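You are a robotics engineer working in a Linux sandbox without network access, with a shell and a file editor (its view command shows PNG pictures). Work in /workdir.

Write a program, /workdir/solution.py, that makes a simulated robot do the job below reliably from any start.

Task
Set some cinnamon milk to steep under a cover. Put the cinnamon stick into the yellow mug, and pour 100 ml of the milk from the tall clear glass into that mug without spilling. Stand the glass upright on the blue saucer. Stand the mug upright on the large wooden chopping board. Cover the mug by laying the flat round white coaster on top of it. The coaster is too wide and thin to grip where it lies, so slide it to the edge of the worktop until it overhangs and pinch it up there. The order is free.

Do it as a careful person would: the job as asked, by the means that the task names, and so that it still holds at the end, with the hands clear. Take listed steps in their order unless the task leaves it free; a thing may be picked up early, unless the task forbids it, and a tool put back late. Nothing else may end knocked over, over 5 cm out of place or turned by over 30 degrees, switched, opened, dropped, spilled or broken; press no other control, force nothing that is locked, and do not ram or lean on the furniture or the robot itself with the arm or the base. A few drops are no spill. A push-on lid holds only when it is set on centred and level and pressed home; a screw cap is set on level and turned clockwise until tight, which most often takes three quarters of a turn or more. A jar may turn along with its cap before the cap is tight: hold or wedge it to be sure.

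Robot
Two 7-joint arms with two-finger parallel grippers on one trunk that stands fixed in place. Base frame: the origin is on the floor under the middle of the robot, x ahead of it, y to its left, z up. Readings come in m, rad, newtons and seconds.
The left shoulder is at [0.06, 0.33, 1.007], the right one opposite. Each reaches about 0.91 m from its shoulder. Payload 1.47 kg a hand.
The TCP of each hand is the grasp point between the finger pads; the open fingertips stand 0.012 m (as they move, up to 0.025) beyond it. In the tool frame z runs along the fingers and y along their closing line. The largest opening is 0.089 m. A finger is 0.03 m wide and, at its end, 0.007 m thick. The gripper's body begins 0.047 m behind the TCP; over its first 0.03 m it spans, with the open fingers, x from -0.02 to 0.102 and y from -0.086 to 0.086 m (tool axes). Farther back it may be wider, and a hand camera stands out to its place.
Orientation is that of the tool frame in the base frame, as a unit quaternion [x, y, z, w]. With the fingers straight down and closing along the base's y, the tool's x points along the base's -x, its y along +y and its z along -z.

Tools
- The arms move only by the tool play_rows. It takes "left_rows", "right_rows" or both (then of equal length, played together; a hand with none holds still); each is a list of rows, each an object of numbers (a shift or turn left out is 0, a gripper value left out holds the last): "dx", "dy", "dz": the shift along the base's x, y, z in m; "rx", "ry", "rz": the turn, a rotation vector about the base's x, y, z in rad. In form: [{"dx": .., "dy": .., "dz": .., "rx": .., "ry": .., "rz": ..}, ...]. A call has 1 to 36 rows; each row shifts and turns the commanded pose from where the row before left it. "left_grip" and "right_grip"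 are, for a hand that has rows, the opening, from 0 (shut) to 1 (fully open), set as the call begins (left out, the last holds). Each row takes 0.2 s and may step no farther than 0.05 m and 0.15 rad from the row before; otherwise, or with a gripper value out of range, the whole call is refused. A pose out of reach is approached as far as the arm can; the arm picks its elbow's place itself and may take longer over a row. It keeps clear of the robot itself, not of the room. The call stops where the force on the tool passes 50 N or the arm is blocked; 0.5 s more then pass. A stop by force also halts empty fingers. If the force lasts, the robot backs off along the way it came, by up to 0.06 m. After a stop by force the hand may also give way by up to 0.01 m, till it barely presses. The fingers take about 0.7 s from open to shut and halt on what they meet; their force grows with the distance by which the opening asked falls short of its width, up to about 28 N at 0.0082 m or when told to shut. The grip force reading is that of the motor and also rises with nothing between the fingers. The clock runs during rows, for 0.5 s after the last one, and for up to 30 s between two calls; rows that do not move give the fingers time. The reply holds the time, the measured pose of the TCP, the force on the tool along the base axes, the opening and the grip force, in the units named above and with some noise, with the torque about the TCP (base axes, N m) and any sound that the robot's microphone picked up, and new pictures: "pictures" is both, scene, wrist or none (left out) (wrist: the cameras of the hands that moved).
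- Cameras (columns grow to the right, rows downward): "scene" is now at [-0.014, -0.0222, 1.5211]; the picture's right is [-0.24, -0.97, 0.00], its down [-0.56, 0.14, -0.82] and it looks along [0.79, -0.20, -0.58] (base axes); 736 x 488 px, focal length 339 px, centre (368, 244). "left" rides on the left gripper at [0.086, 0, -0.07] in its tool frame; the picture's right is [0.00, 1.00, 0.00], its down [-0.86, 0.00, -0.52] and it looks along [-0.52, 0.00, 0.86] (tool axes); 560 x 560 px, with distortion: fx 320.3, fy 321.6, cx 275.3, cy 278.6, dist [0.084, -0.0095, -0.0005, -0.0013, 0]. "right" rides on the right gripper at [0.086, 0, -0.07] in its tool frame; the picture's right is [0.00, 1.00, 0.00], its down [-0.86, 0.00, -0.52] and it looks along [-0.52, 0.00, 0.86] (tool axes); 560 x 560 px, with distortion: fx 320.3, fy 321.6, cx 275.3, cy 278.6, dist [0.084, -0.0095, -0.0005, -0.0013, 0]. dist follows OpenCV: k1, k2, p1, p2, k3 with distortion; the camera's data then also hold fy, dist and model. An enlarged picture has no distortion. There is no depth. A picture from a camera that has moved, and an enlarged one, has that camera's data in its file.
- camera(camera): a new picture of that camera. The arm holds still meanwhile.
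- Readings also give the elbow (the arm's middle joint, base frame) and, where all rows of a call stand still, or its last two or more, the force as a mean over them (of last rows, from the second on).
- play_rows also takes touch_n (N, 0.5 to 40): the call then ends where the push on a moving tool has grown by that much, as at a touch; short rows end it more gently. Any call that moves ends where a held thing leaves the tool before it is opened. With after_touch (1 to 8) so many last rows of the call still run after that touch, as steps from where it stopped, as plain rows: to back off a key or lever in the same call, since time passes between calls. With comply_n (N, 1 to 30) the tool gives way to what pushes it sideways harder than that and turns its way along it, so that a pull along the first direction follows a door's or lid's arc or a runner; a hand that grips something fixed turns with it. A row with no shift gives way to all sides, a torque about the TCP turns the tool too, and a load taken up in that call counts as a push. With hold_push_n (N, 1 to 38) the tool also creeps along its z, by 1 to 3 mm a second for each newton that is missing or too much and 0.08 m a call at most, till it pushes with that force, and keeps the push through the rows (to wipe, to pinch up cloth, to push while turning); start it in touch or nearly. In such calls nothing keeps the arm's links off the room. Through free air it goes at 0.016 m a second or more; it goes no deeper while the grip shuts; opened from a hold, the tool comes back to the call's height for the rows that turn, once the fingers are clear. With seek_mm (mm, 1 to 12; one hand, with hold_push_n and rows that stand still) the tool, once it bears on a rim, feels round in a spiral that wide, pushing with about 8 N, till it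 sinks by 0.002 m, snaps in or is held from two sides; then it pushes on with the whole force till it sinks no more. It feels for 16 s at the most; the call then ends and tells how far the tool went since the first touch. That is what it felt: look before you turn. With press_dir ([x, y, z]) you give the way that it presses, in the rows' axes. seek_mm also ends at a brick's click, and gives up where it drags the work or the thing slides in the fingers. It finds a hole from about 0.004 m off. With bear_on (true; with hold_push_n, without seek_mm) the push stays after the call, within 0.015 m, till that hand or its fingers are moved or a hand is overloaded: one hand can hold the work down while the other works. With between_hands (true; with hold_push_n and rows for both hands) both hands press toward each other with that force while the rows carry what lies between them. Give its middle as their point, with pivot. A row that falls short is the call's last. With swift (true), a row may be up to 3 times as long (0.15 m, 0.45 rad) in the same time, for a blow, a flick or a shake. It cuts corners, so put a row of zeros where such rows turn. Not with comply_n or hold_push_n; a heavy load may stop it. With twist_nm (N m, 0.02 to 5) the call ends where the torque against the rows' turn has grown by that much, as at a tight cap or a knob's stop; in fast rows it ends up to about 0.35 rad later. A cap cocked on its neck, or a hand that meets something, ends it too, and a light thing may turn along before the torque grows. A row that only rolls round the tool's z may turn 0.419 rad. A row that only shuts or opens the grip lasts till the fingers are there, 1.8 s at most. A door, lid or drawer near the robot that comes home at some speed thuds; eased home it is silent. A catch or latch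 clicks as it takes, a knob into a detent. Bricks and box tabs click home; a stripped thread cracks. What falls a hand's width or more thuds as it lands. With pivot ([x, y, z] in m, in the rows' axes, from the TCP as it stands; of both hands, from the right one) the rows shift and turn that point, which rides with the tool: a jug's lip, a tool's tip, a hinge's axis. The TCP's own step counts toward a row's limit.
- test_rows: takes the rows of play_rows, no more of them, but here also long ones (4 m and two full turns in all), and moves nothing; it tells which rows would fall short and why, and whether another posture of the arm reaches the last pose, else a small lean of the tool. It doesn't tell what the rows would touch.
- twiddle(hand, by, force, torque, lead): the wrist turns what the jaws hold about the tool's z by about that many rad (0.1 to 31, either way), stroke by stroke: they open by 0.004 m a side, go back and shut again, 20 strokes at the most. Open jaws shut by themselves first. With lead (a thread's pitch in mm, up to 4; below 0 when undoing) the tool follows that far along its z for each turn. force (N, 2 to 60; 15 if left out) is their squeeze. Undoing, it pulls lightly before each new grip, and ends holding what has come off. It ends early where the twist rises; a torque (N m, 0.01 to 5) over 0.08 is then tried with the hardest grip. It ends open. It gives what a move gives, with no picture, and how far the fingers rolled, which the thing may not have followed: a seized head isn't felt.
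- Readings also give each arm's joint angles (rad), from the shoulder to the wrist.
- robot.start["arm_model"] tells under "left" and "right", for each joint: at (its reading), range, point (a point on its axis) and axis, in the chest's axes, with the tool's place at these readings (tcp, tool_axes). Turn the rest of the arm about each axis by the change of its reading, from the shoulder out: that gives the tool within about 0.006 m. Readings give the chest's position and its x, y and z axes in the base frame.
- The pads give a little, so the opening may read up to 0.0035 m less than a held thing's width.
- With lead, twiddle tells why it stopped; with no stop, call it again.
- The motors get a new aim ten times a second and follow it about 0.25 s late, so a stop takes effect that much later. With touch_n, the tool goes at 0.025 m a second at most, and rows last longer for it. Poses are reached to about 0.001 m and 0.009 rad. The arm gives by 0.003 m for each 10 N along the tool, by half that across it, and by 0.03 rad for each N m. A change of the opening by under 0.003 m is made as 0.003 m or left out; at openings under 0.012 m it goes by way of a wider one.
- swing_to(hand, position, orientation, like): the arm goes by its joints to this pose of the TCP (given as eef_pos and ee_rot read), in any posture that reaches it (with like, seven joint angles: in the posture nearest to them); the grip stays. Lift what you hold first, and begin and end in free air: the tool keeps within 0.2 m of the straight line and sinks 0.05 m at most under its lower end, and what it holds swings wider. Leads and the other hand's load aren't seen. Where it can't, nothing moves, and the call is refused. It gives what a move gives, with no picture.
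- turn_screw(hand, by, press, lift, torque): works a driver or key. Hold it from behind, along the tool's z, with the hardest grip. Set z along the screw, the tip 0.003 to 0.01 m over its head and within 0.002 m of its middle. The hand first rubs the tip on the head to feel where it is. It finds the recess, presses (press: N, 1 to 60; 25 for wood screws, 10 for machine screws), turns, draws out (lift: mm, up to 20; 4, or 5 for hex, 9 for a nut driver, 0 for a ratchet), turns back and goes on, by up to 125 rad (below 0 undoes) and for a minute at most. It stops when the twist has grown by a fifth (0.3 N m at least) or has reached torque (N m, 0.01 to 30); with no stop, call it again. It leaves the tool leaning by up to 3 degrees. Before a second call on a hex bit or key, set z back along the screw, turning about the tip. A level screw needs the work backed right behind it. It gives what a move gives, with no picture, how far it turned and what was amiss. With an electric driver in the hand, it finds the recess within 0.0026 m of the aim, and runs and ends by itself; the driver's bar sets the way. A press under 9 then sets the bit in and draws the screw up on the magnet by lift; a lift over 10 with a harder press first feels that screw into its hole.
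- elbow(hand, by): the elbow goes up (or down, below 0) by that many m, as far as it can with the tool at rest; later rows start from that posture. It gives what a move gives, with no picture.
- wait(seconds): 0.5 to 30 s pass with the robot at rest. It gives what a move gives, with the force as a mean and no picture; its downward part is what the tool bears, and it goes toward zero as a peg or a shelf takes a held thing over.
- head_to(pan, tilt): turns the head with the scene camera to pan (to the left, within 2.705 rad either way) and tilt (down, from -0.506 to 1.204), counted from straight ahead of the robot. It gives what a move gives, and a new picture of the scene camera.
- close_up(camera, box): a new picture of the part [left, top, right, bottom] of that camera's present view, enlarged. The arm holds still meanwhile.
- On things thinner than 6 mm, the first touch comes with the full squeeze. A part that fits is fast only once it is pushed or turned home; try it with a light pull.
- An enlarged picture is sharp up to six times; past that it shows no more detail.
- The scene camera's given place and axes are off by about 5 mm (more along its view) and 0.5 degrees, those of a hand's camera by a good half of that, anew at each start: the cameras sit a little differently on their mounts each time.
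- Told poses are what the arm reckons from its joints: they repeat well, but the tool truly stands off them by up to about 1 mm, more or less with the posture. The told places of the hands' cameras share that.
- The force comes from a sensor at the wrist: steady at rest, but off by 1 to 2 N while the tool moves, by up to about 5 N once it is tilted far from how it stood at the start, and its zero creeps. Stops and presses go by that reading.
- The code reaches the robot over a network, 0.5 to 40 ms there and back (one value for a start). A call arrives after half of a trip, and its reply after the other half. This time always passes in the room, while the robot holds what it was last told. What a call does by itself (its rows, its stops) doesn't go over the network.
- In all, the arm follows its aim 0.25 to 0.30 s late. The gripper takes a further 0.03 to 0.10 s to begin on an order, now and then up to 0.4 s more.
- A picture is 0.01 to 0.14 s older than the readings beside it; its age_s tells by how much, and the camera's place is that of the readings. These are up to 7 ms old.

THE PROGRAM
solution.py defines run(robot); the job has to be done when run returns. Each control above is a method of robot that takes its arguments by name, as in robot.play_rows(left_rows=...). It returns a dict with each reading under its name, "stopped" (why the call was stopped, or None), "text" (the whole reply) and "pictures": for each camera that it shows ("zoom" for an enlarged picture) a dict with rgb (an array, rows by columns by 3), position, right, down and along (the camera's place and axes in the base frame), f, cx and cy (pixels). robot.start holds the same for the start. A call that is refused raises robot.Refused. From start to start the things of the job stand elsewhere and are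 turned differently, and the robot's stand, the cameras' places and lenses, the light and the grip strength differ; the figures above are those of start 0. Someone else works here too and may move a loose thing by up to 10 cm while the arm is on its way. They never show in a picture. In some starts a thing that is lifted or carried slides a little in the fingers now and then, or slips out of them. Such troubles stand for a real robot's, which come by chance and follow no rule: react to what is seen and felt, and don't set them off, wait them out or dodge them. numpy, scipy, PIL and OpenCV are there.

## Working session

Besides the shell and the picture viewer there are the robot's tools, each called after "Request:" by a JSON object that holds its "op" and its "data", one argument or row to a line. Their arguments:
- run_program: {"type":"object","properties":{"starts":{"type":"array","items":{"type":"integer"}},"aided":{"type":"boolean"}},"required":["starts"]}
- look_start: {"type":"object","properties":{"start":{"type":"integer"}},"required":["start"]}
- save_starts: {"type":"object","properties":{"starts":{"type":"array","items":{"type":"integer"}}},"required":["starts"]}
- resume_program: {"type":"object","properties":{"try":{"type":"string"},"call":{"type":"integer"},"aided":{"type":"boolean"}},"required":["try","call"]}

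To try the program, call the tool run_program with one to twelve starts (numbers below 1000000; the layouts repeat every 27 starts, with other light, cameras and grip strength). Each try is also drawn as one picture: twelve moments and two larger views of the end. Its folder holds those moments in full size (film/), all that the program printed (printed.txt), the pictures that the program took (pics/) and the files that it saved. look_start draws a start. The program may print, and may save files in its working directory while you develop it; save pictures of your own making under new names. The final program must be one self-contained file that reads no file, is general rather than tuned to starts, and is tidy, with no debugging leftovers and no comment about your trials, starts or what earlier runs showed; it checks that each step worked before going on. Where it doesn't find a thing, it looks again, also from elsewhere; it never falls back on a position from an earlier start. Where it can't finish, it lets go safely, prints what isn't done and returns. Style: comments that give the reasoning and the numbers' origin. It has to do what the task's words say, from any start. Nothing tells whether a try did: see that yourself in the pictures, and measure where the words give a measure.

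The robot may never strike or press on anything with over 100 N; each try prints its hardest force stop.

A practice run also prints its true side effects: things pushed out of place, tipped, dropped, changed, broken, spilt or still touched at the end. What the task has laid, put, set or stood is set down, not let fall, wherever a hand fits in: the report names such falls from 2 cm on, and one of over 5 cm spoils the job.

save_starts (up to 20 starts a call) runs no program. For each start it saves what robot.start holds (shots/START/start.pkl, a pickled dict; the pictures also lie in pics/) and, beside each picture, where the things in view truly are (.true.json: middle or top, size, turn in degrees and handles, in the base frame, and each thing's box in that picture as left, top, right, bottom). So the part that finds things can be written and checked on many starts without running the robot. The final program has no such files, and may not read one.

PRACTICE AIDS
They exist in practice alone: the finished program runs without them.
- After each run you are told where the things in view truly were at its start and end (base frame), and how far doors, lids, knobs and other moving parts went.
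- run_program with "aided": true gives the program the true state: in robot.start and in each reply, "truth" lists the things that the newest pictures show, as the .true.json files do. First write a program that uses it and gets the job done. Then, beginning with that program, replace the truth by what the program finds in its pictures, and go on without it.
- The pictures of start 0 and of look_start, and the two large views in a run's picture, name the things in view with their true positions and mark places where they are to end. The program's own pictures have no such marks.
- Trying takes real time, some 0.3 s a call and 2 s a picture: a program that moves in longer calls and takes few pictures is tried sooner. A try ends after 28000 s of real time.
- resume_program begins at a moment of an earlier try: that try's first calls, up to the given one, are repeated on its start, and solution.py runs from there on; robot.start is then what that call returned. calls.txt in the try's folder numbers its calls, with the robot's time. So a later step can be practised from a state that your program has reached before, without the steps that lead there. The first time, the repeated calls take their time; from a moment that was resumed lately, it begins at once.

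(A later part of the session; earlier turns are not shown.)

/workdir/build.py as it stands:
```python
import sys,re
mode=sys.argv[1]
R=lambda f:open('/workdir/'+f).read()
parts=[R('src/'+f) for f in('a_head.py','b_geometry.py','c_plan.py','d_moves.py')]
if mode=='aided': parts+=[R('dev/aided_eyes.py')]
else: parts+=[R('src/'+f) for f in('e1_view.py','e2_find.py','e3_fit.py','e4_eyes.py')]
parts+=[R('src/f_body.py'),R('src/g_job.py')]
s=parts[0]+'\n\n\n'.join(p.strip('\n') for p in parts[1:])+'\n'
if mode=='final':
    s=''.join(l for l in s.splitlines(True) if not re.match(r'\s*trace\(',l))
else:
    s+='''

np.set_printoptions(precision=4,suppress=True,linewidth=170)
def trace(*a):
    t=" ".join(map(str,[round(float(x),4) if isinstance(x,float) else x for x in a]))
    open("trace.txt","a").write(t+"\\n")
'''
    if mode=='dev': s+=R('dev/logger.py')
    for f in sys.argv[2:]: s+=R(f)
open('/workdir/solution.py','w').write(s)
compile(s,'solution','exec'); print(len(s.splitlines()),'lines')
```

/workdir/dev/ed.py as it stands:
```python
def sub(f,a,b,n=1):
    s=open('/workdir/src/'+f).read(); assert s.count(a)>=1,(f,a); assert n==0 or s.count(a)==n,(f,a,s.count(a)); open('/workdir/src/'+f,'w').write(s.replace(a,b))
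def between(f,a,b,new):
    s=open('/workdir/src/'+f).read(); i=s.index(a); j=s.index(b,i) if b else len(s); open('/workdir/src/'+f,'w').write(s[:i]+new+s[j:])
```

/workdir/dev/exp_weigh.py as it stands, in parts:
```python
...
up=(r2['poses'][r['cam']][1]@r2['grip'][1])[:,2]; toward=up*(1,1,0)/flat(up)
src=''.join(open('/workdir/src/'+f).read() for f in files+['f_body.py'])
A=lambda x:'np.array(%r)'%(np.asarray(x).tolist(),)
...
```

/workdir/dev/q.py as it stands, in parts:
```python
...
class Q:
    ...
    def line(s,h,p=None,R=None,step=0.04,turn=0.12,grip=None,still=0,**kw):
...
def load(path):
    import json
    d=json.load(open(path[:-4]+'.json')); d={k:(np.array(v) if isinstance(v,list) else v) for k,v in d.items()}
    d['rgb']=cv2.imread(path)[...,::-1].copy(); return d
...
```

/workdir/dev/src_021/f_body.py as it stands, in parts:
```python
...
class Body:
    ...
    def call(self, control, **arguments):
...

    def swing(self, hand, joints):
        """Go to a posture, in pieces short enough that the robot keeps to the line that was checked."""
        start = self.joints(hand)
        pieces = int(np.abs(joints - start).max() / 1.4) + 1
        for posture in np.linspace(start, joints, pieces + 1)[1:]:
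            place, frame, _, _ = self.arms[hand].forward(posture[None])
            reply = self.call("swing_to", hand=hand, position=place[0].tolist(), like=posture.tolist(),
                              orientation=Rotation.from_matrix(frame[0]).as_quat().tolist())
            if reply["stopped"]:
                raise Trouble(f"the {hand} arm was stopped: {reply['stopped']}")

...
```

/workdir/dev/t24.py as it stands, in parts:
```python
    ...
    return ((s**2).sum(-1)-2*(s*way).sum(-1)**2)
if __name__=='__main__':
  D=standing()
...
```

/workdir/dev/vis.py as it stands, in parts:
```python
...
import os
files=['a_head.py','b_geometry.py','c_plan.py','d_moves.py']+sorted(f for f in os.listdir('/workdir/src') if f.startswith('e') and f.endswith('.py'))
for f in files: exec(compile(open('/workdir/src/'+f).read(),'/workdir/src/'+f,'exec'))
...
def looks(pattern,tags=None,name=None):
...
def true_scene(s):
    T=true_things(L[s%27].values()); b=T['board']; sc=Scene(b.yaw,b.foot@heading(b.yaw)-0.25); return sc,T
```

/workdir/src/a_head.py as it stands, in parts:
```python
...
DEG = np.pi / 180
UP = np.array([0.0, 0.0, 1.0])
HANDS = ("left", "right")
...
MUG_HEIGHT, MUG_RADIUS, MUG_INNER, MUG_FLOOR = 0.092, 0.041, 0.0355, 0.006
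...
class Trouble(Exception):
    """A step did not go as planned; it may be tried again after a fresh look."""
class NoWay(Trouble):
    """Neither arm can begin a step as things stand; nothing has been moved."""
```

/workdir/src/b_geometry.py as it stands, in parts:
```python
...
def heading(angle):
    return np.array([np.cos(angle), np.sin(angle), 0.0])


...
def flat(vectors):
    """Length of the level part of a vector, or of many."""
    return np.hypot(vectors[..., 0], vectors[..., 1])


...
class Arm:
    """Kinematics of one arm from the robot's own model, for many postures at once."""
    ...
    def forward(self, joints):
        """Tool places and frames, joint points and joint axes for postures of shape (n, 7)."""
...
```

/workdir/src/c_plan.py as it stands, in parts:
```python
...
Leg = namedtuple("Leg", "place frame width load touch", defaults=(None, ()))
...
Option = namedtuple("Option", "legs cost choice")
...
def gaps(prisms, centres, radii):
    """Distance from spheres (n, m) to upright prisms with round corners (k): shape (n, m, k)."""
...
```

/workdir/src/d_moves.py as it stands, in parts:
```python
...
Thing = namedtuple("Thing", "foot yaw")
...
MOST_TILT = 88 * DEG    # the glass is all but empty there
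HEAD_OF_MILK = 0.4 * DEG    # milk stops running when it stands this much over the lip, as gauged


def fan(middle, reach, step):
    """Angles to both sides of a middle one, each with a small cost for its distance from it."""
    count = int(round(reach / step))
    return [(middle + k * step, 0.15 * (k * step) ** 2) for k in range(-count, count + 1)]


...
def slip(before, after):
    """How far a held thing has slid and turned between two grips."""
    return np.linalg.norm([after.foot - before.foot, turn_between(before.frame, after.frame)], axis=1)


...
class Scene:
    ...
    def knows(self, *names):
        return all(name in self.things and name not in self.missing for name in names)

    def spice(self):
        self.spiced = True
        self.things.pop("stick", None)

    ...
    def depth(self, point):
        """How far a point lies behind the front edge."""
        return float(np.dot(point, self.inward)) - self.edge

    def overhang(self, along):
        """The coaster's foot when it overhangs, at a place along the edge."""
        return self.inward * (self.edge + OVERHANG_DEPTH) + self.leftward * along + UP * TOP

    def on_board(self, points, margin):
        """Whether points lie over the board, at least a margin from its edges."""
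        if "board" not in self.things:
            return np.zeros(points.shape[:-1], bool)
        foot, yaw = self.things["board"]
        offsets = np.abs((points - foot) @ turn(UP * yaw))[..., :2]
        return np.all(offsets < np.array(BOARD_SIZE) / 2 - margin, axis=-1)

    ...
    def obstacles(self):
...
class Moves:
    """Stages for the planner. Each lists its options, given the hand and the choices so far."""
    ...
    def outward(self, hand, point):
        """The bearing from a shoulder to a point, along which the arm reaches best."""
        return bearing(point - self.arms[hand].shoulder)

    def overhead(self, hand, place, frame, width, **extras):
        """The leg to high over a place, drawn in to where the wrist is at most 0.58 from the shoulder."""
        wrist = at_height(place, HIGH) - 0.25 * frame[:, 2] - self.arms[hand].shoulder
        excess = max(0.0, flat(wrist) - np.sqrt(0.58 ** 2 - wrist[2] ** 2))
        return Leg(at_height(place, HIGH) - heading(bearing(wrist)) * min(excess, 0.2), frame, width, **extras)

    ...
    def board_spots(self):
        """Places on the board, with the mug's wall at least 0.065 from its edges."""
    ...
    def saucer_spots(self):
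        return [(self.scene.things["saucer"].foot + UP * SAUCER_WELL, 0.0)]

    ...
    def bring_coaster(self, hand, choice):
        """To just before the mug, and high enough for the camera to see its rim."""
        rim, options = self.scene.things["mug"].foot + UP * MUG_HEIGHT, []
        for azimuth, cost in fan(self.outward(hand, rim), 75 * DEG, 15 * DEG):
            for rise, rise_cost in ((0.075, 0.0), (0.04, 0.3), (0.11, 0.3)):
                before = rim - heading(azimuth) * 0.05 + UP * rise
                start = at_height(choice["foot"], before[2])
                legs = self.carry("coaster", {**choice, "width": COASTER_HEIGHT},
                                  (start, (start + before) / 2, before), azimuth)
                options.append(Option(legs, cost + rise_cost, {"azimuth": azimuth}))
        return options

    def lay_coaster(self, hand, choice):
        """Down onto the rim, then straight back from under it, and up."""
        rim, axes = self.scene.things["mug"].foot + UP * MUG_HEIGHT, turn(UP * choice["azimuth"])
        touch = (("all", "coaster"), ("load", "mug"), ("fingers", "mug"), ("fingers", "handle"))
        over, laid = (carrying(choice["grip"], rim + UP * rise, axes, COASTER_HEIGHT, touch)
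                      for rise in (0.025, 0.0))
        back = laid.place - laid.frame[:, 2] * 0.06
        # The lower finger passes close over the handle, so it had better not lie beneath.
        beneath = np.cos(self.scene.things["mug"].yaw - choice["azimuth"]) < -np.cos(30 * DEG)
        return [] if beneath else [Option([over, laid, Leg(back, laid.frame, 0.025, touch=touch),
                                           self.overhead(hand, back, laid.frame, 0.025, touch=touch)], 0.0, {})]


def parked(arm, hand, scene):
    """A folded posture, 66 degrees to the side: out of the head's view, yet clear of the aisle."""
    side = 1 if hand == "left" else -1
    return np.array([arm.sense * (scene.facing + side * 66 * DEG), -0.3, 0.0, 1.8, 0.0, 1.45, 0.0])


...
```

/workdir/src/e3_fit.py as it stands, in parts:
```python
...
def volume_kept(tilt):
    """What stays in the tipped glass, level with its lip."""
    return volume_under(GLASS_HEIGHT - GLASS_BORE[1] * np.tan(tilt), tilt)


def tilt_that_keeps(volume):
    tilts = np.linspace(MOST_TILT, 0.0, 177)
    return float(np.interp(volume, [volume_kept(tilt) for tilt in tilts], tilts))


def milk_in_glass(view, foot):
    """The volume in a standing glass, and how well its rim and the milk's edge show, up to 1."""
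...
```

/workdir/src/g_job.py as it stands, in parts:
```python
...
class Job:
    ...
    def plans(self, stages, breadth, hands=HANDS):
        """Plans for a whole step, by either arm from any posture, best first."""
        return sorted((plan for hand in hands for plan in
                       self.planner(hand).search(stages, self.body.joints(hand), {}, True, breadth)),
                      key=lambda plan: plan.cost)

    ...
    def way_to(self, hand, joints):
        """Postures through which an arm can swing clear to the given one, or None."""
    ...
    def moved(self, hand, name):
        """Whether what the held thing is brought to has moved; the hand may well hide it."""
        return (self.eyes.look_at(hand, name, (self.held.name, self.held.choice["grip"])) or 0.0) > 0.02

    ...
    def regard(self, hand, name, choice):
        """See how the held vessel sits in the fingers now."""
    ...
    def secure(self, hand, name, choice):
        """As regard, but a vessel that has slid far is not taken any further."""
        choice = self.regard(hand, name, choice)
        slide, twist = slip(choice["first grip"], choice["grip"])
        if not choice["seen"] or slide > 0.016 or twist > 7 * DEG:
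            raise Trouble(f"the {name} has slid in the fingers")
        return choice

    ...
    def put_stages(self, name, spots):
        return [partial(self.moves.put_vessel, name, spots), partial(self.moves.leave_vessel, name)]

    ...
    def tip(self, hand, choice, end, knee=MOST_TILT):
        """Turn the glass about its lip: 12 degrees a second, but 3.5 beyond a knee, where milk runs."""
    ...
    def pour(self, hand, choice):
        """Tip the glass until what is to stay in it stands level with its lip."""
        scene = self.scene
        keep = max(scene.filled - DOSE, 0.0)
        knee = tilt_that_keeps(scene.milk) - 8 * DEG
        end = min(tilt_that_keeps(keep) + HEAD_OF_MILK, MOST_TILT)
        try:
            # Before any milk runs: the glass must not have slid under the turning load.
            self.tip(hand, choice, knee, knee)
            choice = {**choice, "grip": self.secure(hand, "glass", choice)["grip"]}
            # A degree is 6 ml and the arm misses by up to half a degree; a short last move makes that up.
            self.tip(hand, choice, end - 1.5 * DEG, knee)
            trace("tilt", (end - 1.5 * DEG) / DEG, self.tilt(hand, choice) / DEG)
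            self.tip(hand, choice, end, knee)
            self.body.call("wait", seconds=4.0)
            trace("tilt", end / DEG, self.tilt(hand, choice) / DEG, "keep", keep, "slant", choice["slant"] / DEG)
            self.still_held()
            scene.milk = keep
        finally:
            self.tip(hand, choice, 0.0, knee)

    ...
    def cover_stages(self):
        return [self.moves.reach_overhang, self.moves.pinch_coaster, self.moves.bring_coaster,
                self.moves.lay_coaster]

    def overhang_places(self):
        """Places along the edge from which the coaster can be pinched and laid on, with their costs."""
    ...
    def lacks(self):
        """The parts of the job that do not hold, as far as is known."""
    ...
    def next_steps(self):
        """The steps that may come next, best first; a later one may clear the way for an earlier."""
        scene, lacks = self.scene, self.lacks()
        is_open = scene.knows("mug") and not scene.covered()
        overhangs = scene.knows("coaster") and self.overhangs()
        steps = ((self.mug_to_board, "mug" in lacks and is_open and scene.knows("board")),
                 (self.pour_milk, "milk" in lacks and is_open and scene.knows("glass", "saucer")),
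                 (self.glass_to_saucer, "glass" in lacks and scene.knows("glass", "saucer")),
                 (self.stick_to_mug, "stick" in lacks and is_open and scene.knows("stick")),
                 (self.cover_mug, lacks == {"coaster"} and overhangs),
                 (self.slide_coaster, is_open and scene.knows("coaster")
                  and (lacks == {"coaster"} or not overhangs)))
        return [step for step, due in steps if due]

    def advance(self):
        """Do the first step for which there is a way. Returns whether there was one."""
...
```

```bash
cd /workdir/dev; cat plantest2.py; grep -n "STEP stick_to_mug 269" -A32 ../runs/025_start4/trace.txt | cut -c1-150; cat > t31.py <<'E'
exec(open('vis.py').read())
ims=[];lab=[]
for r in looks('025_start4'):
    if 262<r['time']<325 and 'stick' in r['T']: print(r['id'],r['time'],r['cam'],r['tag'],r['T']['stick'],r['prior'].get('stick'))
E
python t31.py
```

```text
from plantest import *
def f(r): return '  none ' if not r else '%s%5.2f '%(r[0].hand[0],r[0].cost)+('p%2d q5 %4.1f '%(round(r[0].choice['pitch']/DEG),r[0].first[4]) if 'short' in r[0].choice else '')
print('   stick0  mug     stick   glass   slide   cover')
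for s in map(int,sys.argv[1:]):
    st=pickle.load(open(f'/workdir/shots/{s}/start.pkl','rb'));arms={h:Arm(st,h) for h in HANDS}
    sc=scene_of(L[s]);m=Moves(sc,arms);o='%2d '%s
    o+=f(find(sc,arms,[m.reach_stick,m.take_stick,m.bring_stick,m.put_stick]))
    r=find(sc,arms,[P(m.reach_vessel,'mug'),P(m.take_vessel,'mug'),P(m.put_vessel,'mug',m.board_spots()),P(m.leave_vessel,'mug')]);o+=f(r)
    if not r: print(o);continue
    p=r[0]
    sc.things['mug']=Thing(p.choice['foot'],p.choice['azimuth']+p.choice['handle'])
    o+=f(find(sc,arms,[m.reach_stick,m.take_stick,m.bring_stick,m.put_stick]));del sc.things['stick']
    spot=sc.things['saucer'].foot+UP*SAUCER_WELL
    o+=f(find(sc,arms,[P(m.reach_vessel,'glass'),P(m.take_vessel,'glass'),m.bring_glass,m.tip_glass,P(m.put_vessel,'glass',[(spot,0)]),P(m.leave_vessel,'glass')]))
    sc.things['glass']=Thing(spot,0)
    c=sc.things['coaster'].foot;end=c-sc.inward*(sc.depth(c)-OVERHANG_DEPTH)
    o+=f(find(sc,arms,[m.reach_coaster,P(m.slide_coaster,[(end,0)])]))
    sc.things['coaster']=Thing(end,0)
    o+=f(find(sc,arms,[m.reach_overhang,m.pinch_coaster,m.bring_coaster,m.lay_coaster]))
    print(o,flush=True)
169:STEP stick_to_mug 269.1
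170-begin left 1.8426 [-1.9427 -0.7551  1.0839  1.6749  0.6116  1.5624  0.2379] 1
171-PIC 48 left advance/stick_to_mug/reach/look_round/hand_views t=275.4
172-  sight saucer 0.7129 0.0036 [0.5676 0.3738 0.    ] 0.91
173-  sight glass 0.7728 0.0032 [0.5741 0.3842 0.    ] 0.915
174-  sight coaster 0.3251 0.0058 [0.5931 0.1852 0.    ] 0.91
175-  sight stick 0.9264 0.0032 [0.6327 0.5362 0.    ] 0.91
176-PIC 49 left advance/stick_to_mug/reach/find/look_at/hand_views t=278.6
177-  sight stick 0.9085 0.002 [0.6343 0.536  0.    ] 0.91
178-  sight saucer 0.3761 0.0041 [0.5708 0.3741 0.    ] 0.91
179-stick touch [-0.0003 -0.0001  0.0001] [-0.2, 0.3, 0.4]
180-grip stick 0.0 22.8
181-TROUBLE the jaws shut to 0.000 m, which is not the stick 285.9
182-PIC 50 scene survey/survey t=296.6
183-PIC 51 zoom survey/survey t=296.6
184-PIC 52 scene survey/survey t=298.0
185-PIC 53 zoom survey/survey t=298.0
186-PIC 54 scene survey/survey t=299.5
187-PIC 55 zoom survey/survey t=299.5
188-PIC 56 scene survey/survey t=300.9
189-PIC 57 zoom survey/survey t=300.9
190-  sight board 0.3808 0.0421 [ 0.7646 -0.915   0.    ] 0.91
191-  sight board 0.7562 0.025 [ 0.7243 -0.0847  0.    ] 0.91
192-  sight board 0.8234 0.0252 [ 0.7247 -0.0846  0.    ] 0.91
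193-  sight board -0.0884 0.047 [0.7148 1.085  0.    ] 0.91
194-  sight saucer 0.2581 0.0274 [ 0.6568 -0.5007  0.    ] 0.91
195-  sight saucer 0.2339 0.024 [ 0.5736 -0.4253  0.    ] 0.91
196-  sight saucer 0.7576 0.023 [0.5706 0.3708 0.    ] 0.91
197-  sight saucer 0.7714 0.0229 [0.5741 0.3734 0.    ] 0.91
198-  sight mug 0.2623 0.0205 [ 0.492  -0.3004  0.    ] 0.91
199-  sight mug 0.9068 0.0231 [ 0.624  -0.0347  0.    ] 0.928
200-  sight mug 0.9331 0.0234 [ 0.6288 -0.0336  0.    ] 0.928
201-  sight mug 0.0897 0.0284 [0.6394 0.4922 0.    ] 0.91
025_4:46 266.4 left look_at Thing(foot=array([0.634, 0.536, 0.91 ]), yaw=np.float64(-2.0943951023931953)) (array([0.6361, 0.5398, 0.91  ]), 1.0536529102975543)
025_4:47 266.4 left gauge Thing(foot=array([0.634, 0.536, 0.91 ]), yaw=np.float64(-2.0943951023931953)) (array([0.6361, 0.5398, 0.91  ]), 1.0536529102975543)
025_4:48 275.4 left look_round Thing(foot=array([0.634, 0.536, 0.91 ]), yaw=np.float64(-2.0943951023931953)) (array([0.6361, 0.5398, 0.91  ]), 1.0536529102975543)
025_4:49 278.6 left look_at Thing(foot=array([0.634, 0.536, 0.91 ]), yaw=np.float64(-2.0943951023931953)) (array([0.6327, 0.5362, 0.91  ]), 1.036779724444474)
025_4:50 296.6 scene survey Thing(foot=array([0.707, 0.576, 0.91 ]), yaw=np.float64(-2.111848394913139)) (array([0.6343, 0.536 , 0.91  ]), 1.0379540342929054)
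025_4:51 296.6 zoom survey Thing(foot=array([0.707, 0.576, 0.91 ]), yaw=np.float64(-2.111848394913139)) (array([0.6343, 0.536 , 0.91  ]), 1.0379540342929054)
025_4:52 298.0 scene survey Thing(foot=array([0.707, 0.576, 0.91 ]), yaw=np.float64(-2.111848394913139)) (array([0.6343, 0.536 , 0.91  ]), 1.0379540342929054)
025_4:53 298.0 zoom survey Thing(foot=array([0.707, 0.576, 0.91 ]), yaw=np.float64(-2.111848394913139)) (array([0.6343, 0.536 , 0.91  ]), 1.0379540342929054)
025_4:54 299.5 scene survey Thing(foot=array([0.707, 0.576, 0.91 ]), yaw=np.float64(-2.111848394913139)) (array([0.6343, 0.536 , 0.91  ]), 1.0379540342929054)
025_4:55 299.5 zoom survey Thing(foot=array([0.707, 0.576, 0.91 ]), yaw=np.float64(-2.111848394913139)) (array([0.6343, 0.536 , 0.91  ]), 1.0379540342929054)
025_4:56 300.9 scene survey Thing(foot=array([0.707, 0.576, 0.91 ]), yaw=np.float64(-2.111848394913139)) (array([0.6343, 0.536 , 0.91  ]), 1.0379540342929054)
025_4:57 300.9 zoom survey Thing(foot=array([0.707, 0.576, 0.91 ]), yaw=np.float64(-2.111848394913139)) (array([0.6343, 0.536 , 0.91  ]), 1.0379540342929054)
025_4:58 310.0 left look_round Thing(foot=array([0.707, 0.576, 0.91 ]), yaw=np.float64(-2.111848394913139)) (array([0.7112, 0.5785, 0.91  ]), 1.013641173787607)
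025_4:59 316.1 left look_round Thing(foot=array([0.707, 0.576, 0.91 ]), yaw=np.float64(-2.111848394913139)) (array([0.7093, 0.5776, 0.91  ]), 1.0160122668640836)
025_4:60 323.6 left look_round Thing(foot=array([0.707, 0.576, 0.91 ]), yaw=np.float64(-2.111848394913139)) (array([0.7093, 0.5776, 0.91  ]), 1.0160122668640836)
```

```bash
cd /workdir/dev; python - <<'E'
from ed import *
sub('d_moves.py','''HEAD_OF_MILK = 0.4 * DEG    # milk stops running when it stands this much over the lip, as gauged
''','')
sub('e3_fit.py','''def tilt_that_keeps(volume):
    tilts = np.linspace(MOST_TILT, 0.0, 177)
    return float(np.interp(volume, [volume_kept(tilt) for tilt in tilts], tilts))
''','''def tilt_that_keeps(volume):
    """Milk stops running while it still stands a little over the lip; the gauge gives by how much."""
    tilts = np.linspace(MOST_TILT, 0.0, 177)
    level = np.interp(volume, [volume_kept(tilt) for tilt in tilts], tilts)
    return float(min(level + np.interp(volume, (30, 80), (0.5, 1.5)) * DEG, MOST_TILT))
''')
sub('g_job.py','''        knee = tilt_that_keeps(scene.milk) - 8 * DEG
        end = min(tilt_that_keeps(keep) + HEAD_OF_MILK, MOST_TILT)
        try:
            # Before any milk runs: the glass must not have slid under the turning load.
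            self.tip(hand, choice, knee, knee)
            choice = {**choice, "grip": self.secure(hand, "glass", choice)["grip"]}
''','''        knee, end = tilt_that_keeps(scene.milk) - 9 * DEG, tilt_that_keeps(keep)
        try:
            # A last look before any milk runs. A glass that has slid may also have turned by more
            # than can be seen, and too much milk cannot be taken back, so it is gripped anew.
            self.tip(hand, choice, knee, knee)
            if slip(choice["first grip"], self.regard(hand, "glass", choice)["grip"])[0] > 0.003:
                raise Trouble("the glass has slid in the fingers")
            if self.moved(hand, "mug"):
                raise Trouble("the mug is no longer under the glass's lip")
''')
sub('f_body.py','''    def swing(self, hand, joints):
        """Go to a posture, in pieces short enough that the robot keeps to the line that was checked."""
        start = self.joints(hand)
        pieces = int(np.abs(joints - start).max() / 1.4) + 1
        for posture in np.linspace(start, joints, pieces + 1)[1:]:
            place, frame, _, _ = self.arms[hand].forward(posture[None])
            reply = self.call("swing_to", hand=hand, position=place[0].tolist(), like=posture.tolist(),
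                              orientation=Rotation.from_matrix(frame[0]).as_quat().tolist())
            if reply["stopped"]:
''','''    def swing(self, hand, joints, stride=1.4):
        """Go to a posture, in strides short enough that the robot keeps to the line that was checked."""
        start = self.joints(hand)
        for posture in np.linspace(start, joints, int(np.abs(joints - start).max() / stride) + 2)[1:]:
            place, frame, _, _ = self.arms[hand].forward(posture[None])
            try:
                reply = self.call("swing_to", hand=hand, position=place[0].tolist(), like=posture.tolist(),
                                  orientation=Rotation.from_matrix(frame[0]).as_quat().tolist())
            except Trouble:
                # The robot refuses a stride on which the tool would stray far from a straight line.
                if stride < 0.4:
                    raise
                return self.swing(hand, joints, stride / 2)
            if reply["stopped"]:
''')
E
cat > plansim.py <<'E'
# offline: the job's planning with perfect eyes; one thing may be moved just before it is used
exec(open('/workdir/dev/vis.py').read())
for f in('f_body.py','g_job.py'): exec(compile(open('/workdir/src/'+f).read(),f,'exec'))
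class FB:
    def __init__(s,st): s.arms={h:Arm(st,h) for h in HANDS}; s.readings={'time_s':0}
    def joints(s,h): return s.q[h]
class Sim(Job):
    def __init__(s,lay,seed):
        st=pickle.load(open(f'/workdir/shots/{lay}/start.pkl','rb')); s.body=FB(st); s.scene,T=true_scene(lay); s.scene.things=dict(T); s.scene.edge+=0.01
        s.moves=Moves(s.scene,s.body.arms); s.body.q={h:parked(s.body.arms[h],h,s.scene) for h in HANDS}; s.tried=[]; s.log=[]; s.scene.filled=s.scene.milk=160; s.held=None
        s.rng=np.random.default_rng(seed*100+lay); s.target=None if seed==0 else ['mug','glass','stick','coaster','saucer','mug2'][(seed+lay)%6]; s.home=dict(T)
    def shove(s,name,key=None):
        if s.target!=(key or name): return
        s.target=None; sc=s.scene; t=sc.things[name]
        r={'mug':0.041,'glass':0.032,'stick':0.02,'coaster':0.066,'saucer':0.065}[name]
        others=[p for n,p in sc.obstacles().items() if n in sc.things and n!=name and not(n=='board' and key)]
        for _ in range(200):
            p=t.foot+heading(s.rng.uniform(0,7))*s.rng.uniform(0.05,0.1)
            pts=[p]+([p+heading(t.yaw)*0.035] if name=='mug' else [p+heading(t.yaw)*0.03,p-heading(t.yaw)*0.03] if name=='stick' else [])
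            if sc.depth(p)>r and sc.depth(p)<0.42 and gaps(others,np.array(pts)[None]+UP*0.003,0.0).min()>r+0.01 and (not key or sc.on_board(p,0.045)):
                sc.things[name]=Thing(p,t.yaw); s.log.append('MOVE %s %s'%(name,np.round(p-t.foot,2)[:2])); return
    def plan(s,label,stages):
        for b in(30,150):
            P=s.plans(stages,b)
            for p in P:
                if s.way_to(p.hand,p.first): s.log.append('%s %s%.1f%s'%(label,p.hand[0],p.cost,'*'*(b>30))); return p
        s.log.append(label+' NONE'); raise NoWay()
    def vessel(s,label,name,later):
        p=s.plan(label,[partial(s.moves.reach_vessel,name),partial(s.moves.take_vessel,name)]+later)
        s.scene.things[name]=Thing(p.choice['foot'],p.choice['azimuth']+p.choice['handle'])
    def mug_to_board(s): s.shove('mug'); s.vessel('mug','mug',s.put_stages('mug',s.moves.board_spots()))
    def glass_to_saucer(s): s.vessel('glass','glass',s.put_stages('glass',s.moves.saucer_spots()))
    def set_aside(s,name,spots): s.vessel('aside-'+name,name,s.put_stages(name,spots))
    def pour_milk(s):
        s.shove('glass'); s.shove('saucer'); s.shove('mug','mug2')
        s.vessel('pour','glass',[s.moves.bring_glass,s.moves.tip_glass]+s.put_stages('glass',s.moves.saucer_spots())); s.scene.milk=60
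    def stick_to_mug(s): s.shove('stick'); s.plan('stick',[s.moves.reach_stick,s.moves.take_stick,s.moves.bring_stick,s.moves.put_stick]); s.scene.spice()
    def slide_coaster(s):
        s.shove('coaster'); p=s.plan('slide',[s.moves.reach_coaster,partial(s.moves.slide_coaster,s.overhang_places())]); s.scene.things['coaster']=Thing(p.choice['foot'],0)
    def cover_mug(s): s.plan('cover',s.cover_stages()); s.scene.things['coaster']=Thing(s.scene.things['mug'].foot+UP*MUG_HEIGHT,0)
    def go(s):
        n=0
        while n<12 and s.advance(): n+=1
        return ('OK  ' if not s.lacks() else 'FAIL')+' '+' | '.join(s.log)
if __name__=='__main__':
    for a in sys.argv[1:]:
        lay,seed=map(int,a.split(':')); t=time.time(); print(a,Sim(lay,seed).go(),'%.0fs'%(time.time()-t),flush=True)
E
python - <<'E'
from ed import *
sub('g_job.py','''                 (self.pour_milk, "milk" in lacks and is_open and scene.knows("glass", "saucer")),
                 (self.glass_to_saucer, "glass" in lacks and scene.knows("glass", "saucer")),
                 (self.stick_to_mug, "stick" in lacks and is_open and scene.knows("stick")),
''','''                 (self.stick_to_mug, "stick" in lacks and is_open and scene.knows("stick")),
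                 (self.pour_milk, "milk" in lacks and is_open and scene.knows("glass", "saucer")),
                 (self.glass_to_saucer, "glass" in lacks and scene.knows("glass", "saucer")),
''')
E
export OMP_NUM_THREADS=1; (python plansim.py $(for i in $(seq 0 2 26); do echo $i:0; done) > ps0a.txt 2>&1 &) ; python plansim.py $(for i in $(seq 1 2 26); do echo $i:0; done) > ps0b.txt 2>&1; sleep 20; cat ps0a.txt ps0b.txt | sort -n
```

```text
0:0 FAIL mug r2.0 | stick r1.1 | pour r2.7 | slide NONE 9s
1:0 OK   mug l1.9 | stick r1.1 | pour l2.5* | slide l1.4 | cover r1.0 13s
2:0 OK   mug l1.5 | stick l1.3 | pour l1.8 | slide l1.3 | cover r1.0 8s
3:0 OK   mug l1.6 | stick l1.4 | pour l1.8 | slide l1.5 | cover r1.1 7s
4:0 OK   mug l1.3 | stick l1.0 | pour l1.8 | slide l1.3 | cover r0.9 7s
5:0 OK   mug l2.3 | stick l1.3 | pour l2.6 | slide l1.2 | cover l0.9 8s
6:0 OK   mug r1.2 | stick r1.7 | pour r1.9 | slide r1.3 | cover r1.0 10s
7:0 OK   mug l1.2 | stick l1.1 | pour l1.8 | slide l1.3 | cover r0.9 8s
8:0 OK   mug l1.3 | stick l1.2 | pour l2.8 | slide l1.4 | cover r1.1 7s
9:0 OK   mug l1.3 | stick l2.3 | pour l1.9 | slide l1.4 | cover r1.0 8s
10:0 OK   mug l2.4 | stick l1.3 | pour l2.8 | slide l1.2 | cover l0.9 8s
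11:0 OK   mug l1.3 | stick l1.1 | pour l1.8 | slide l1.4 | cover r1.0 7s
12:0 OK   mug l2.4 | stick l1.3 | pour l2.7 | slide l1.3 | cover l0.9 7s
13:0 OK   mug l1.4 | stick l1.0 | pour l1.8 | slide l1.3 | cover r0.9 8s
14:0 OK   mug l1.2 | stick l1.2 | pour l1.9 | slide l1.4 | cover r1.1 7s
15:0 OK   mug l1.4 | stick l1.0 | pour l2.6 | slide l1.5 | cover r1.1 7s
16:0 OK   mug l1.2 | stick l1.2 | pour l1.9 | slide l1.4 | cover r1.1 7s
17:0 OK   mug l2.4 | stick l1.4 | pour l2.9 | slide l1.2 | cover l0.9 8s
18:0 OK   mug r2.0 | stick r1.9 | pour r1.9 | slide r2.2 | cover r1.5 7s
19:0 OK   mug l3.7* | stick NONE | pour l1.9 | stick l1.0 | slide l2.1 | cover r1.3 7s
20:0 OK   mug l1.3 | stick r1.1 | pour l1.8 | slide l1.3 | cover r1.0 8s
21:0 OK   mug r1.1 | stick r1.1 | pour r1.9 | slide r2.2 | cover r1.2 8s
22:0 OK   mug l1.1 | stick l1.3 | pour l1.9 | slide l1.4 | cover r1.1 7s
23:0 OK   mug r1.1 | stick r1.3 | pour r1.9 | slide r2.2 | cover r1.2 9s
24:0 OK   mug l2.2 | stick r1.1 | pour l2.7 | slide l1.3 | cover r1.0 7s
25:0 OK   mug l1.3 | stick l1.0 | pour l1.9 | slide l1.5 | cover r1.1 7s
26:0 OK   mug l2.2 | stick l1.4 | pour l2.6 | slide l1.2 | cover l0.8 8s
```

```bash
cd /workdir/dev; export OMP_NUM_THREADS=1; cat > t32.py <<'E'
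from plansim import *
s=Sim(0,0); print(s.go()); print(s.scene.things, s.scene.edge)
print(s.overhang_places())
sc=s.scene; c=sc.things['coaster']
for al in(-0.05,-0.15,-0.25,-0.3):
    sc.things['coaster']=Thing(sc.overhang(al),0)
    st=s.cover_stages()
    for b in (12,30,100): print(al,b,[[ (p.hand,round(p.cost,1)) for p in s.plans(st[:k],b)[:1]] for k in(1,2,3,4)])
E
python t32.py
```

```text
FAIL mug r2.0 | stick r1.1 | pour r2.7 | slide NONE
{'mug': Thing(foot=array([ 0.655, -0.585,  0.928]), yaw=np.float64(1.7278759594743862)), 'glass': Thing(foot=array([0.555, 0.144, 0.915]), yaw=np.float64(0.334286366731576)), 'saucer': Thing(foot=array([0.555, 0.144, 0.91 ]), yaw=np.float64(-1.8849555921538759)), 'board': Thing(foot=array([ 0.715, -0.585,  0.91 ]), yaw=np.float64(0.0)), 'coaster': Thing(foot=array([ 0.536 , -0.153 ,  0.9095]), yaw=np.float64(1.2740903539558606))} 0.475
[]
-0.05 12 [[('left', np.float64(0.1))], [('left', np.float64(0.4))], [('right', np.float64(0.6))], []]
-0.05 30 [[('left', np.float64(0.1))], [('left', np.float64(0.4))], [('right', np.float64(0.6))], []]
-0.05 100 [[('left', np.float64(0.1))], [('left', np.float64(0.4))], [('right', np.float64(0.6))], [('right', np.float64(3.2))]]
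-0.15 12 [[('left', np.float64(0.1))], [('left', np.float64(0.5))], [('right', np.float64(0.8))], []]
-0.15 30 [[('left', np.float64(0.1))], [('left', np.float64(0.5))], [('right', np.float64(0.8))], []]
-0.15 100 [[('left', np.float64(0.1))], [('left', np.float64(0.5))], [('right', np.float64(0.8))], [('right', np.float64(2.4))]]
-0.25 12 [[('left', np.float64(0.1))], [('left', np.float64(0.7))], [('right', np.float64(1.6))], []]
-0.25 30 [[('left', np.float64(0.1))], [('left', np.float64(0.7))], [('right', np.float64(1.6))], [('right', np.float64(3.9))]]
-0.25 100 [[('left', np.float64(0.1))], [('left', np.float64(0.7))], [('right', np.float64(1.6))], [('right', np.float64(3.9))]]
-0.3 12 [[('left', np.float64(0.2))], [('left', np.float64(1.0))], [('right', np.float64(3.7))], []]
-0.3 30 [[('left', np.float64(0.2))], [('left', np.float64(1.0))], [('right', np.float64(3.7))], [('right', np.float64(6.1))]]
-0.3 100 [[('left', np.float64(0.2))], [('left', np.float64(1.0))], [('right', np.float64(3.7))], [('right', np.float64(6.1))]]
```

```bash
cd /workdir/dev; export OMP_NUM_THREADS=1; python - <<'E'
from ed import *
sub('d_moves.py','''        rim, options = self.scene.things["mug"].foot + UP * MUG_HEIGHT, []
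        for azimuth, cost in fan(self.outward(hand, rim), 75 * DEG, 15 * DEG):
            for rise''','''        mug, options = self.scene.things["mug"], []
        rim = mug.foot + UP * MUG_HEIGHT
        for azimuth, cost in fan(self.outward(hand, rim), 75 * DEG, 15 * DEG):
            # The lower finger opens to below the top of the handle, so it has to pass beside it.
            if np.cos(mug.yaw - azimuth) < -np.cos(30 * DEG):
                continue
            for rise''')
sub('d_moves.py','''        # The lower finger passes close over the handle, so it had better not lie beneath.
        beneath = np.cos(self.scene.things["mug"].yaw - choice["azimuth"]) < -np.cos(30 * DEG)
        return [] if beneath else [Option([over, laid, Leg(back, laid.frame, 0.025, touch=touch),
                                           self.overhead(hand, back, laid.frame, 0.025, touch=touch)], 0.0, {})]''','''        return [Option([over, laid, Leg(back, laid.frame, 0.025, touch=touch),
                        self.overhead(hand, back, laid.frame, 0.025, touch=touch)], 0.0, {})]''')
E
(python plansim.py 0:0 $(for k in 1 2 3 4; do for i in $(seq 0 2 26); do echo $i:$k; done; done) > ps1a.txt 2>&1 &) ; timeout 570 python plansim.py $(for k in 1 2 3 4; do for i in $(seq 1 2 26); do echo $i:$k; done; done) > ps1b.txt 2>&1; sleep 5; cat ps1a.txt ps1b.txt | wc -l;  cat ps1a.txt ps1b.txt | sort -n | grep "NONE\|FAIL\|\*\|^0:0"
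```

```text
100
0:0 OK   mug r2.0 | stick r1.1 | pour r2.7 | slide r2.3 | cover r1.6 9s
1:1 OK   mug l1.9 | MOVE stick [-0.05  0.08] | stick l1.5 | pour l2.5* | slide l1.4 | cover r1.0 13s
1:2 OK   mug l1.9 | stick r1.1 | pour l2.5* | MOVE coaster [0.06 0.05] | slide l1.5 | cover r1.1 12s
1:3 OK   mug l1.9 | stick r1.1 | MOVE saucer [ 0.09 -0.01] | pour l2.5* | slide l1.4 | cover r1.0 13s
10:1 OK   mug l2.4 | stick l1.3 | MOVE mug [0.07 0.02] | pour NONE | glass l0.6 | pour l4.3* | slide l1.3 | cover l0.9 25s
15:2 OK   mug l1.4 | stick l1.0 | MOVE mug [0.05 0.  ] | pour l2.3* | slide l1.5 | cover r1.1 13s
19:1 OK   mug l3.7* | MOVE stick [0.08 0.03] | stick NONE | pour l1.9 | stick l1.2 | slide l1.6 | cover r1.3 7s
19:2 OK   mug l3.7* | stick NONE | pour l1.9 | stick l1.0 | MOVE coaster [0.   0.09] | slide l2.0 | cover r1.3 7s
19:3 OK   mug l3.7* | stick NONE | MOVE saucer [0.01 0.09] | pour l1.9 | stick l1.0 | slide l1.6 | cover r1.3 7s
19:4 OK   mug l3.7* | stick NONE | MOVE mug [0.08 0.05] | pour l1.8 | mug l3.4* | stick l1.0 | slide l1.6 | cover r1.3 9s
26:3 FAIL mug l2.2 | stick l1.4 | MOVE mug [0.07 0.03] | pour NONE | glass l0.5 | pour NONE | slide l1.3 | pour NONE 34s
```

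```bash
cd /workdir/dev; export OMP_NUM_THREADS=1; python - <<'E'
from ed import *
sub('g_job.py','''        steps = ((self.mug_to_board, "mug" in lacks and is_open and scene.knows("board")),
''','''        can_place = is_open and scene.knows("board")
        # As a last resort, a mug that was pushed aside on the board goes back to where it is handiest.
        astray = can_place and all(flat(spot - scene.things["mug"].foot) > 0.02
                                   for spot, _ in self.moves.board_spots())
        steps = ((self.mug_to_board, "mug" in lacks and can_place),
''')
sub('g_job.py','''                  and (lacks == {"coaster"} or not overhangs)))
''','''                  and (lacks == {"coaster"} or not overhangs)),
                 (self.mug_to_board, "mug" not in lacks and astray))
''')
E
python plansim.py 26:3; cat > t33.py <<'E'
exec(open('vis.py').read())
for run in('025_start1','025_start2','025_start4','025_start0'):
    last=None
    for r in looks(run):
        for t in r['truth'] or []:
            if t['name']=='tall glass': last=t
    print(run,last)
E
python t33.py; cd ..; python build.py dev
```

```text
26:3 OK   mug l2.2 | stick l1.4 | MOVE mug [0.07 0.03] | pour NONE | glass l0.5 | pour NONE | slide l1.3 | pour NONE | mug l2.2 | pour l2.9 | cover l0.8 40s
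025_start1 {'name': 'tall glass', 'centre': [0.543, 0.559, 0.986], 'size': [0.064, 0.061, 0.14], 'yaw': 127.0, 'tilt': 0, 'foot_top_z': [0.916, 1.056]}
025_start2 {'name': 'tall glass', 'centre': [0.643, 0.35, 0.986], 'size': [0.064, 0.061, 0.14], 'yaw': 104.0, 'tilt': 0, 'foot_top_z': [0.916, 1.056]}
025_start4 {'name': 'tall glass', 'centre': [0.575, 0.382, 0.986], 'size': [0.064, 0.061, 0.14], 'yaw': -142.0, 'tilt': 0, 'foot_top_z': [0.916, 1.056]}
025_start0 {'name': 'tall glass', 'centre': [0.553, 0.141, 0.986], 'size': [0.064, 0.061, 0.14], 'yaw': 41.0, 'tilt': 0, 'foot_top_z': [0.916, 1.056]}
2259 lines
```

Request:
{"op": "run_program", "data": {
  "starts": [2,3,5,6,7,8,9,10],
  "aided": true
}}

```text
start 2: the program ran to its end; ended at 422 s after 213 calls; force stops 0; side effects: none; picture: runs/027_start2/film.png
truly, at the start (base frame, m): cinnamon stick middle [0.746, 0.281, 0.915], turned -75.0 degrees; yellow mug middle [0.779, 0.15, 0.956], turned 0.0 degrees; tall glass middle [0.697, 0.536, 0.98], turned 164.0 degrees; saucer middle [0.641, 0.365, 0.919], turned 89.0 degrees; large chopping board top [0.715, -0.135, 0.928], turned 0.0 degrees; coaster middle [0.602, 0.123, 0.913], turned 85.0 degrees
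truly, at the end (base frame, m): yellow mug middle [0.631, -0.076, 0.974], turned 0.0 degrees; tall glass middle [0.641, 0.365, 0.986], turned 104.0 degrees; saucer middle [0.641, 0.365, 0.919], turned 89.0 degrees; coaster middle [0.61, -0.074, 1.024], turned 80.0 degrees
truly, parts that move: island top drawer slides from 0 (shut) to 430 (open) mm: 0 at the start, 0 to 0 on the way, 0 at the end; island cupboard door turns from 0 (shut) to 105 (open) degrees: 0 at the start, 0 to 0 on the way, 0 at the end
Trouble: the jaws shut to 0.000 m, which is not the stick.
Done: 99 ml of milk steep under the coaster.

start 3: the program ran to its end; ended at 357 s after 168 calls; force stops 0; side effects: none; picture: runs/027_start3/film.png
truly, at the start (base frame, m): cinnamon stick middle [0.532, 0.188, 0.915], turned -111.0 degrees; yellow mug middle [0.779, 0.25, 0.956], turned 0.0 degrees; tall glass middle [0.713, 0.637, 0.98], turned -170.0 degrees; saucer middle [0.533, 0.497, 0.919], turned -92.0 degrees; large chopping board top [0.715, -0.035, 0.928], turned 0.0 degrees; coaster middle [0.638, 0.257, 0.913], turned 89.0 degrees
truly, at the end (base frame, m): yellow mug middle [0.652, 0.013, 0.974], turned -31.0 degrees; tall glass middle [0.53, 0.499, 0.986], turned 122.0 degrees; saucer middle [0.533, 0.497, 0.919], turned -92.0 degrees; coaster middle [0.633, 0.024, 1.024], turned 72.0 degrees
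truly, parts that move: island cupboard door turns from 0 (shut) to 105 (open) degrees: 0 at the start, 0 to 0 on the way, 0 at the end; island top drawer slides from 0 (shut) to 430 (open) mm: 0 at the start, 0 to 0 on the way, 0 at the end
Done: 97 ml of milk steep under the coaster.

start 5: the program ran to its end; ended at 228 s after 107 calls; force stops 0; side effects: none; picture: runs/027_start5/film.png
truly, at the start (base frame, m): cinnamon stick middle [0.54, 0.47, 0.915], turned -61.0 degrees; yellow mug middle [0.74, 0.268, 0.956], turned -51.0 degrees; tall glass middle [0.569, 0.67, 0.98], turned -107.0 degrees; saucer middle [0.29, 0.475, 0.919], turned 177.0 degrees; large chopping board top [0.919, 0.092, 0.928], turned 45.0 degrees; coaster middle [0.622, 0.198, 0.913], turned 45.0 degrees
truly, at the end (base frame, m): tall glass middle [0.569, 0.67, 0.98], turned -107.0 degrees
Not done: the milk is not poured; the glass is not on the saucer; the mug is not covered.

start 6: the program ran to its end; ended at 486 s after 273 calls; force stops 0; side effects: none; picture: runs/027_start6/film.png
truly, at the start (base frame, m): cinnamon stick middle [0.711, -0.286, 0.915], turned -69.0 degrees; yellow mug middle [0.692, -0.409, 0.956], turned -45.0 degrees; tall glass middle [0.814, -0.016, 0.98], turned -87.0 degrees; saucer middle [0.755, -0.172, 0.919], turned -124.0 degrees; large chopping board top [0.446, -0.566, 0.928], turned -45.0 degrees; coaster middle [0.568, -0.231, 0.913], turned -56.0 degrees
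truly, at the end (base frame, m): cinnamon stick middle [0.711, -0.286, 0.915], turned -69.0 degrees; tall glass middle [0.754, -0.171, 0.986], turned -87.0 degrees; saucer middle [0.755, -0.172, 0.919], turned -124.0 degrees; large chopping board top [0.446, -0.566, 0.928], turned -45.0 degrees; coaster middle [0.568, -0.231, 0.913], turned -56.0 degrees
truly, parts that move: island top drawer slides from 0 (shut) to 430 (open) mm: 0 at the start, 0 to 0 on the way, 0 at the end
Trouble: the mug has slid in the fingers.
Trouble: the mug met nothing to stand on.
Trouble: the mug met nothing to stand on.
Trouble: the mug met nothing to stand on.
Trouble: the mug met nothing to stand on.
Trouble: the mug met nothing to stand on.
Not done: the mug is not on the board; the milk is not poured; the stick is not in the mug; the mug is not covered.

start 7: the program ran to its end; ended at 434 s after 200 calls; force stops 0; side effects: none; picture: runs/027_start7/film.png
truly, at the start (base frame, m): cinnamon stick middle [0.503, 0.344, 0.915], turned -55.0 degrees; yellow mug middle [0.779, 0.2, 0.956], turned 0.0 degrees; tall glass middle [0.737, 0.464, 0.98], turned 88.0 degrees; saucer middle [0.58, 0.502, 0.919], turned 3.0 degrees; large chopping board top [0.715, -0.085, 0.928], turned 0.0 degrees; coaster middle [0.554, 0.184, 0.913], turned 144.0 degrees
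truly, at the end (base frame, m): yellow mug middle [0.638, -0.038, 0.974], turned -29.0 degrees; tall glass middle [0.581, 0.502, 0.986], turned 0.0 degrees; saucer middle [0.58, 0.502, 0.919], turned 3.0 degrees; coaster middle [0.618, -0.026, 1.024], turned 117.0 degrees
truly, parts that move: island top drawer slides from 0 (shut) to 430 (open) mm: 0 at the start, 0 to 0 on the way, 0 at the end; island cupboard door turns from 0 (shut) to 105 (open) degrees: 0 at the start, 0 to 0 on the way, 0 at the end
Done: 106 ml of milk steep under the coaster.

start 8: the program ran to its end; ended at 475 s after 235 calls; force stops 0; side effects: none; picture: runs/027_start8/film.png
truly, at the start (base frame, m): cinnamon stick middle [0.689, 0.166, 0.915], turned 107.0 degrees; yellow mug middle [0.713, 0.329, 0.956], turned 87.0 degrees; tall glass middle [0.709, 0.621, 0.98], turned -25.0 degrees; saucer middle [0.547, 0.577, 0.919], turned 136.0 degrees; large chopping board top [0.715, -0.085, 0.928], turned 0.0 degrees; coaster middle [0.582, 0.248, 0.913], turned -96.0 degrees
truly, at the end (base frame, m): yellow mug middle [0.648, -0.033, 0.974], turned 25.0 degrees; tall glass middle [0.547, 0.577, 0.986], turned -99.0 degrees; saucer middle [0.547, 0.577, 0.919], turned 137.0 degrees; coaster middle [0.635, -0.042, 1.024], turned -120.0 degrees
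truly, parts that move: island top drawer slides from 0 (shut) to 430 (open) mm: 0 at the start, 0 to 0 on the way, 0 at the end; island cupboard door turns from 0 (shut) to 105 (open) degrees: 0 at the start, 0 to 0 on the way, 0 at the end
Trouble: the fingers met something on their way round the mug.
Trouble: the glass has slid in the fingers.
Done: 101 ml of milk steep under the coaster.

start 9: the program ran to its end; ended at 303 s after 150 calls; force stops 0; side effects: none; picture: runs/027_start9/film.png
truly, at the start (base frame, m): cinnamon stick middle [0.654, 0.327, 0.915], turned 146.0 degrees; yellow mug middle [0.779, 0.2, 0.956], turned 0.0 degrees; tall glass middle [0.63, 0.449, 0.98], turned 127.0 degrees; saucer middle [0.672, 0.613, 0.919], turned -152.0 degrees; large chopping board top [0.715, -0.085, 0.928], turned 0.0 degrees; coaster middle [0.559, 0.194, 0.913], turned 148.0 degrees
truly, at the end (base frame, m): yellow mug middle [0.655, 0.029, 0.974], turned -2.0 degrees; tall glass middle [0.671, 0.611, 0.986], turned 130.0 degrees; saucer middle [0.672, 0.613, 0.919], turned -152.0 degrees; large chopping board top [0.715, -0.085, 0.928], turned 0.0 degrees; coaster middle [0.559, 0.194, 0.913], turned 148.0 degrees
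truly, parts that move: island top drawer slides from 0 (shut) to 430 (open) mm: 0 at the start, 0 to 0 on the way, 0 at the end
Not done: the mug is not covered.

start 10: the program ran to its end; ended at 687 s after 343 calls; force stops 0; side effects: none; picture: runs/027_start10/film.png
truly, at the start (base frame, m): cinnamon stick middle [0.635, 0.372, 0.915], turned 96.0 degrees; yellow mug middle [0.763, 0.338, 0.956], turned 45.0 degrees; tall glass middle [0.559, 0.665, 0.98], turned -82.0 degrees; saucer middle [0.323, 0.462, 0.919], turned -65.0 degrees; large chopping board top [0.919, 0.092, 0.928], turned 45.0 degrees; coaster middle [0.614, 0.185, 0.913], turned 49.0 degrees
truly, at the end (base frame, m): yellow mug middle [0.838, 0.057, 0.974], turned -5.0 degrees; tall glass middle [0.323, 0.462, 0.986], turned 176.0 degrees; saucer middle [0.323, 0.462, 0.919], turned -65.0 degrees; large chopping board top [0.919, 0.092, 0.928], turned 45.0 degrees; coaster middle [0.817, 0.059, 1.024], turned 50.0 degrees
truly, parts that move: island top drawer slides from 0 (shut) to 430 (open) mm: 0 at the start, 0 to 0 on the way, 0 at the end; island cupboard door turns from 0 (shut) to 105 (open) degrees: 0 at the start, 0 to 0 on the way, 0 at the end
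Trouble: the mug has slid in the fingers.
Trouble: the mug is no longer under the glass's lip.
Trouble: the left arm has no clear way on from where it is.
Done: 102 ml of milk steep under the coaster.
```

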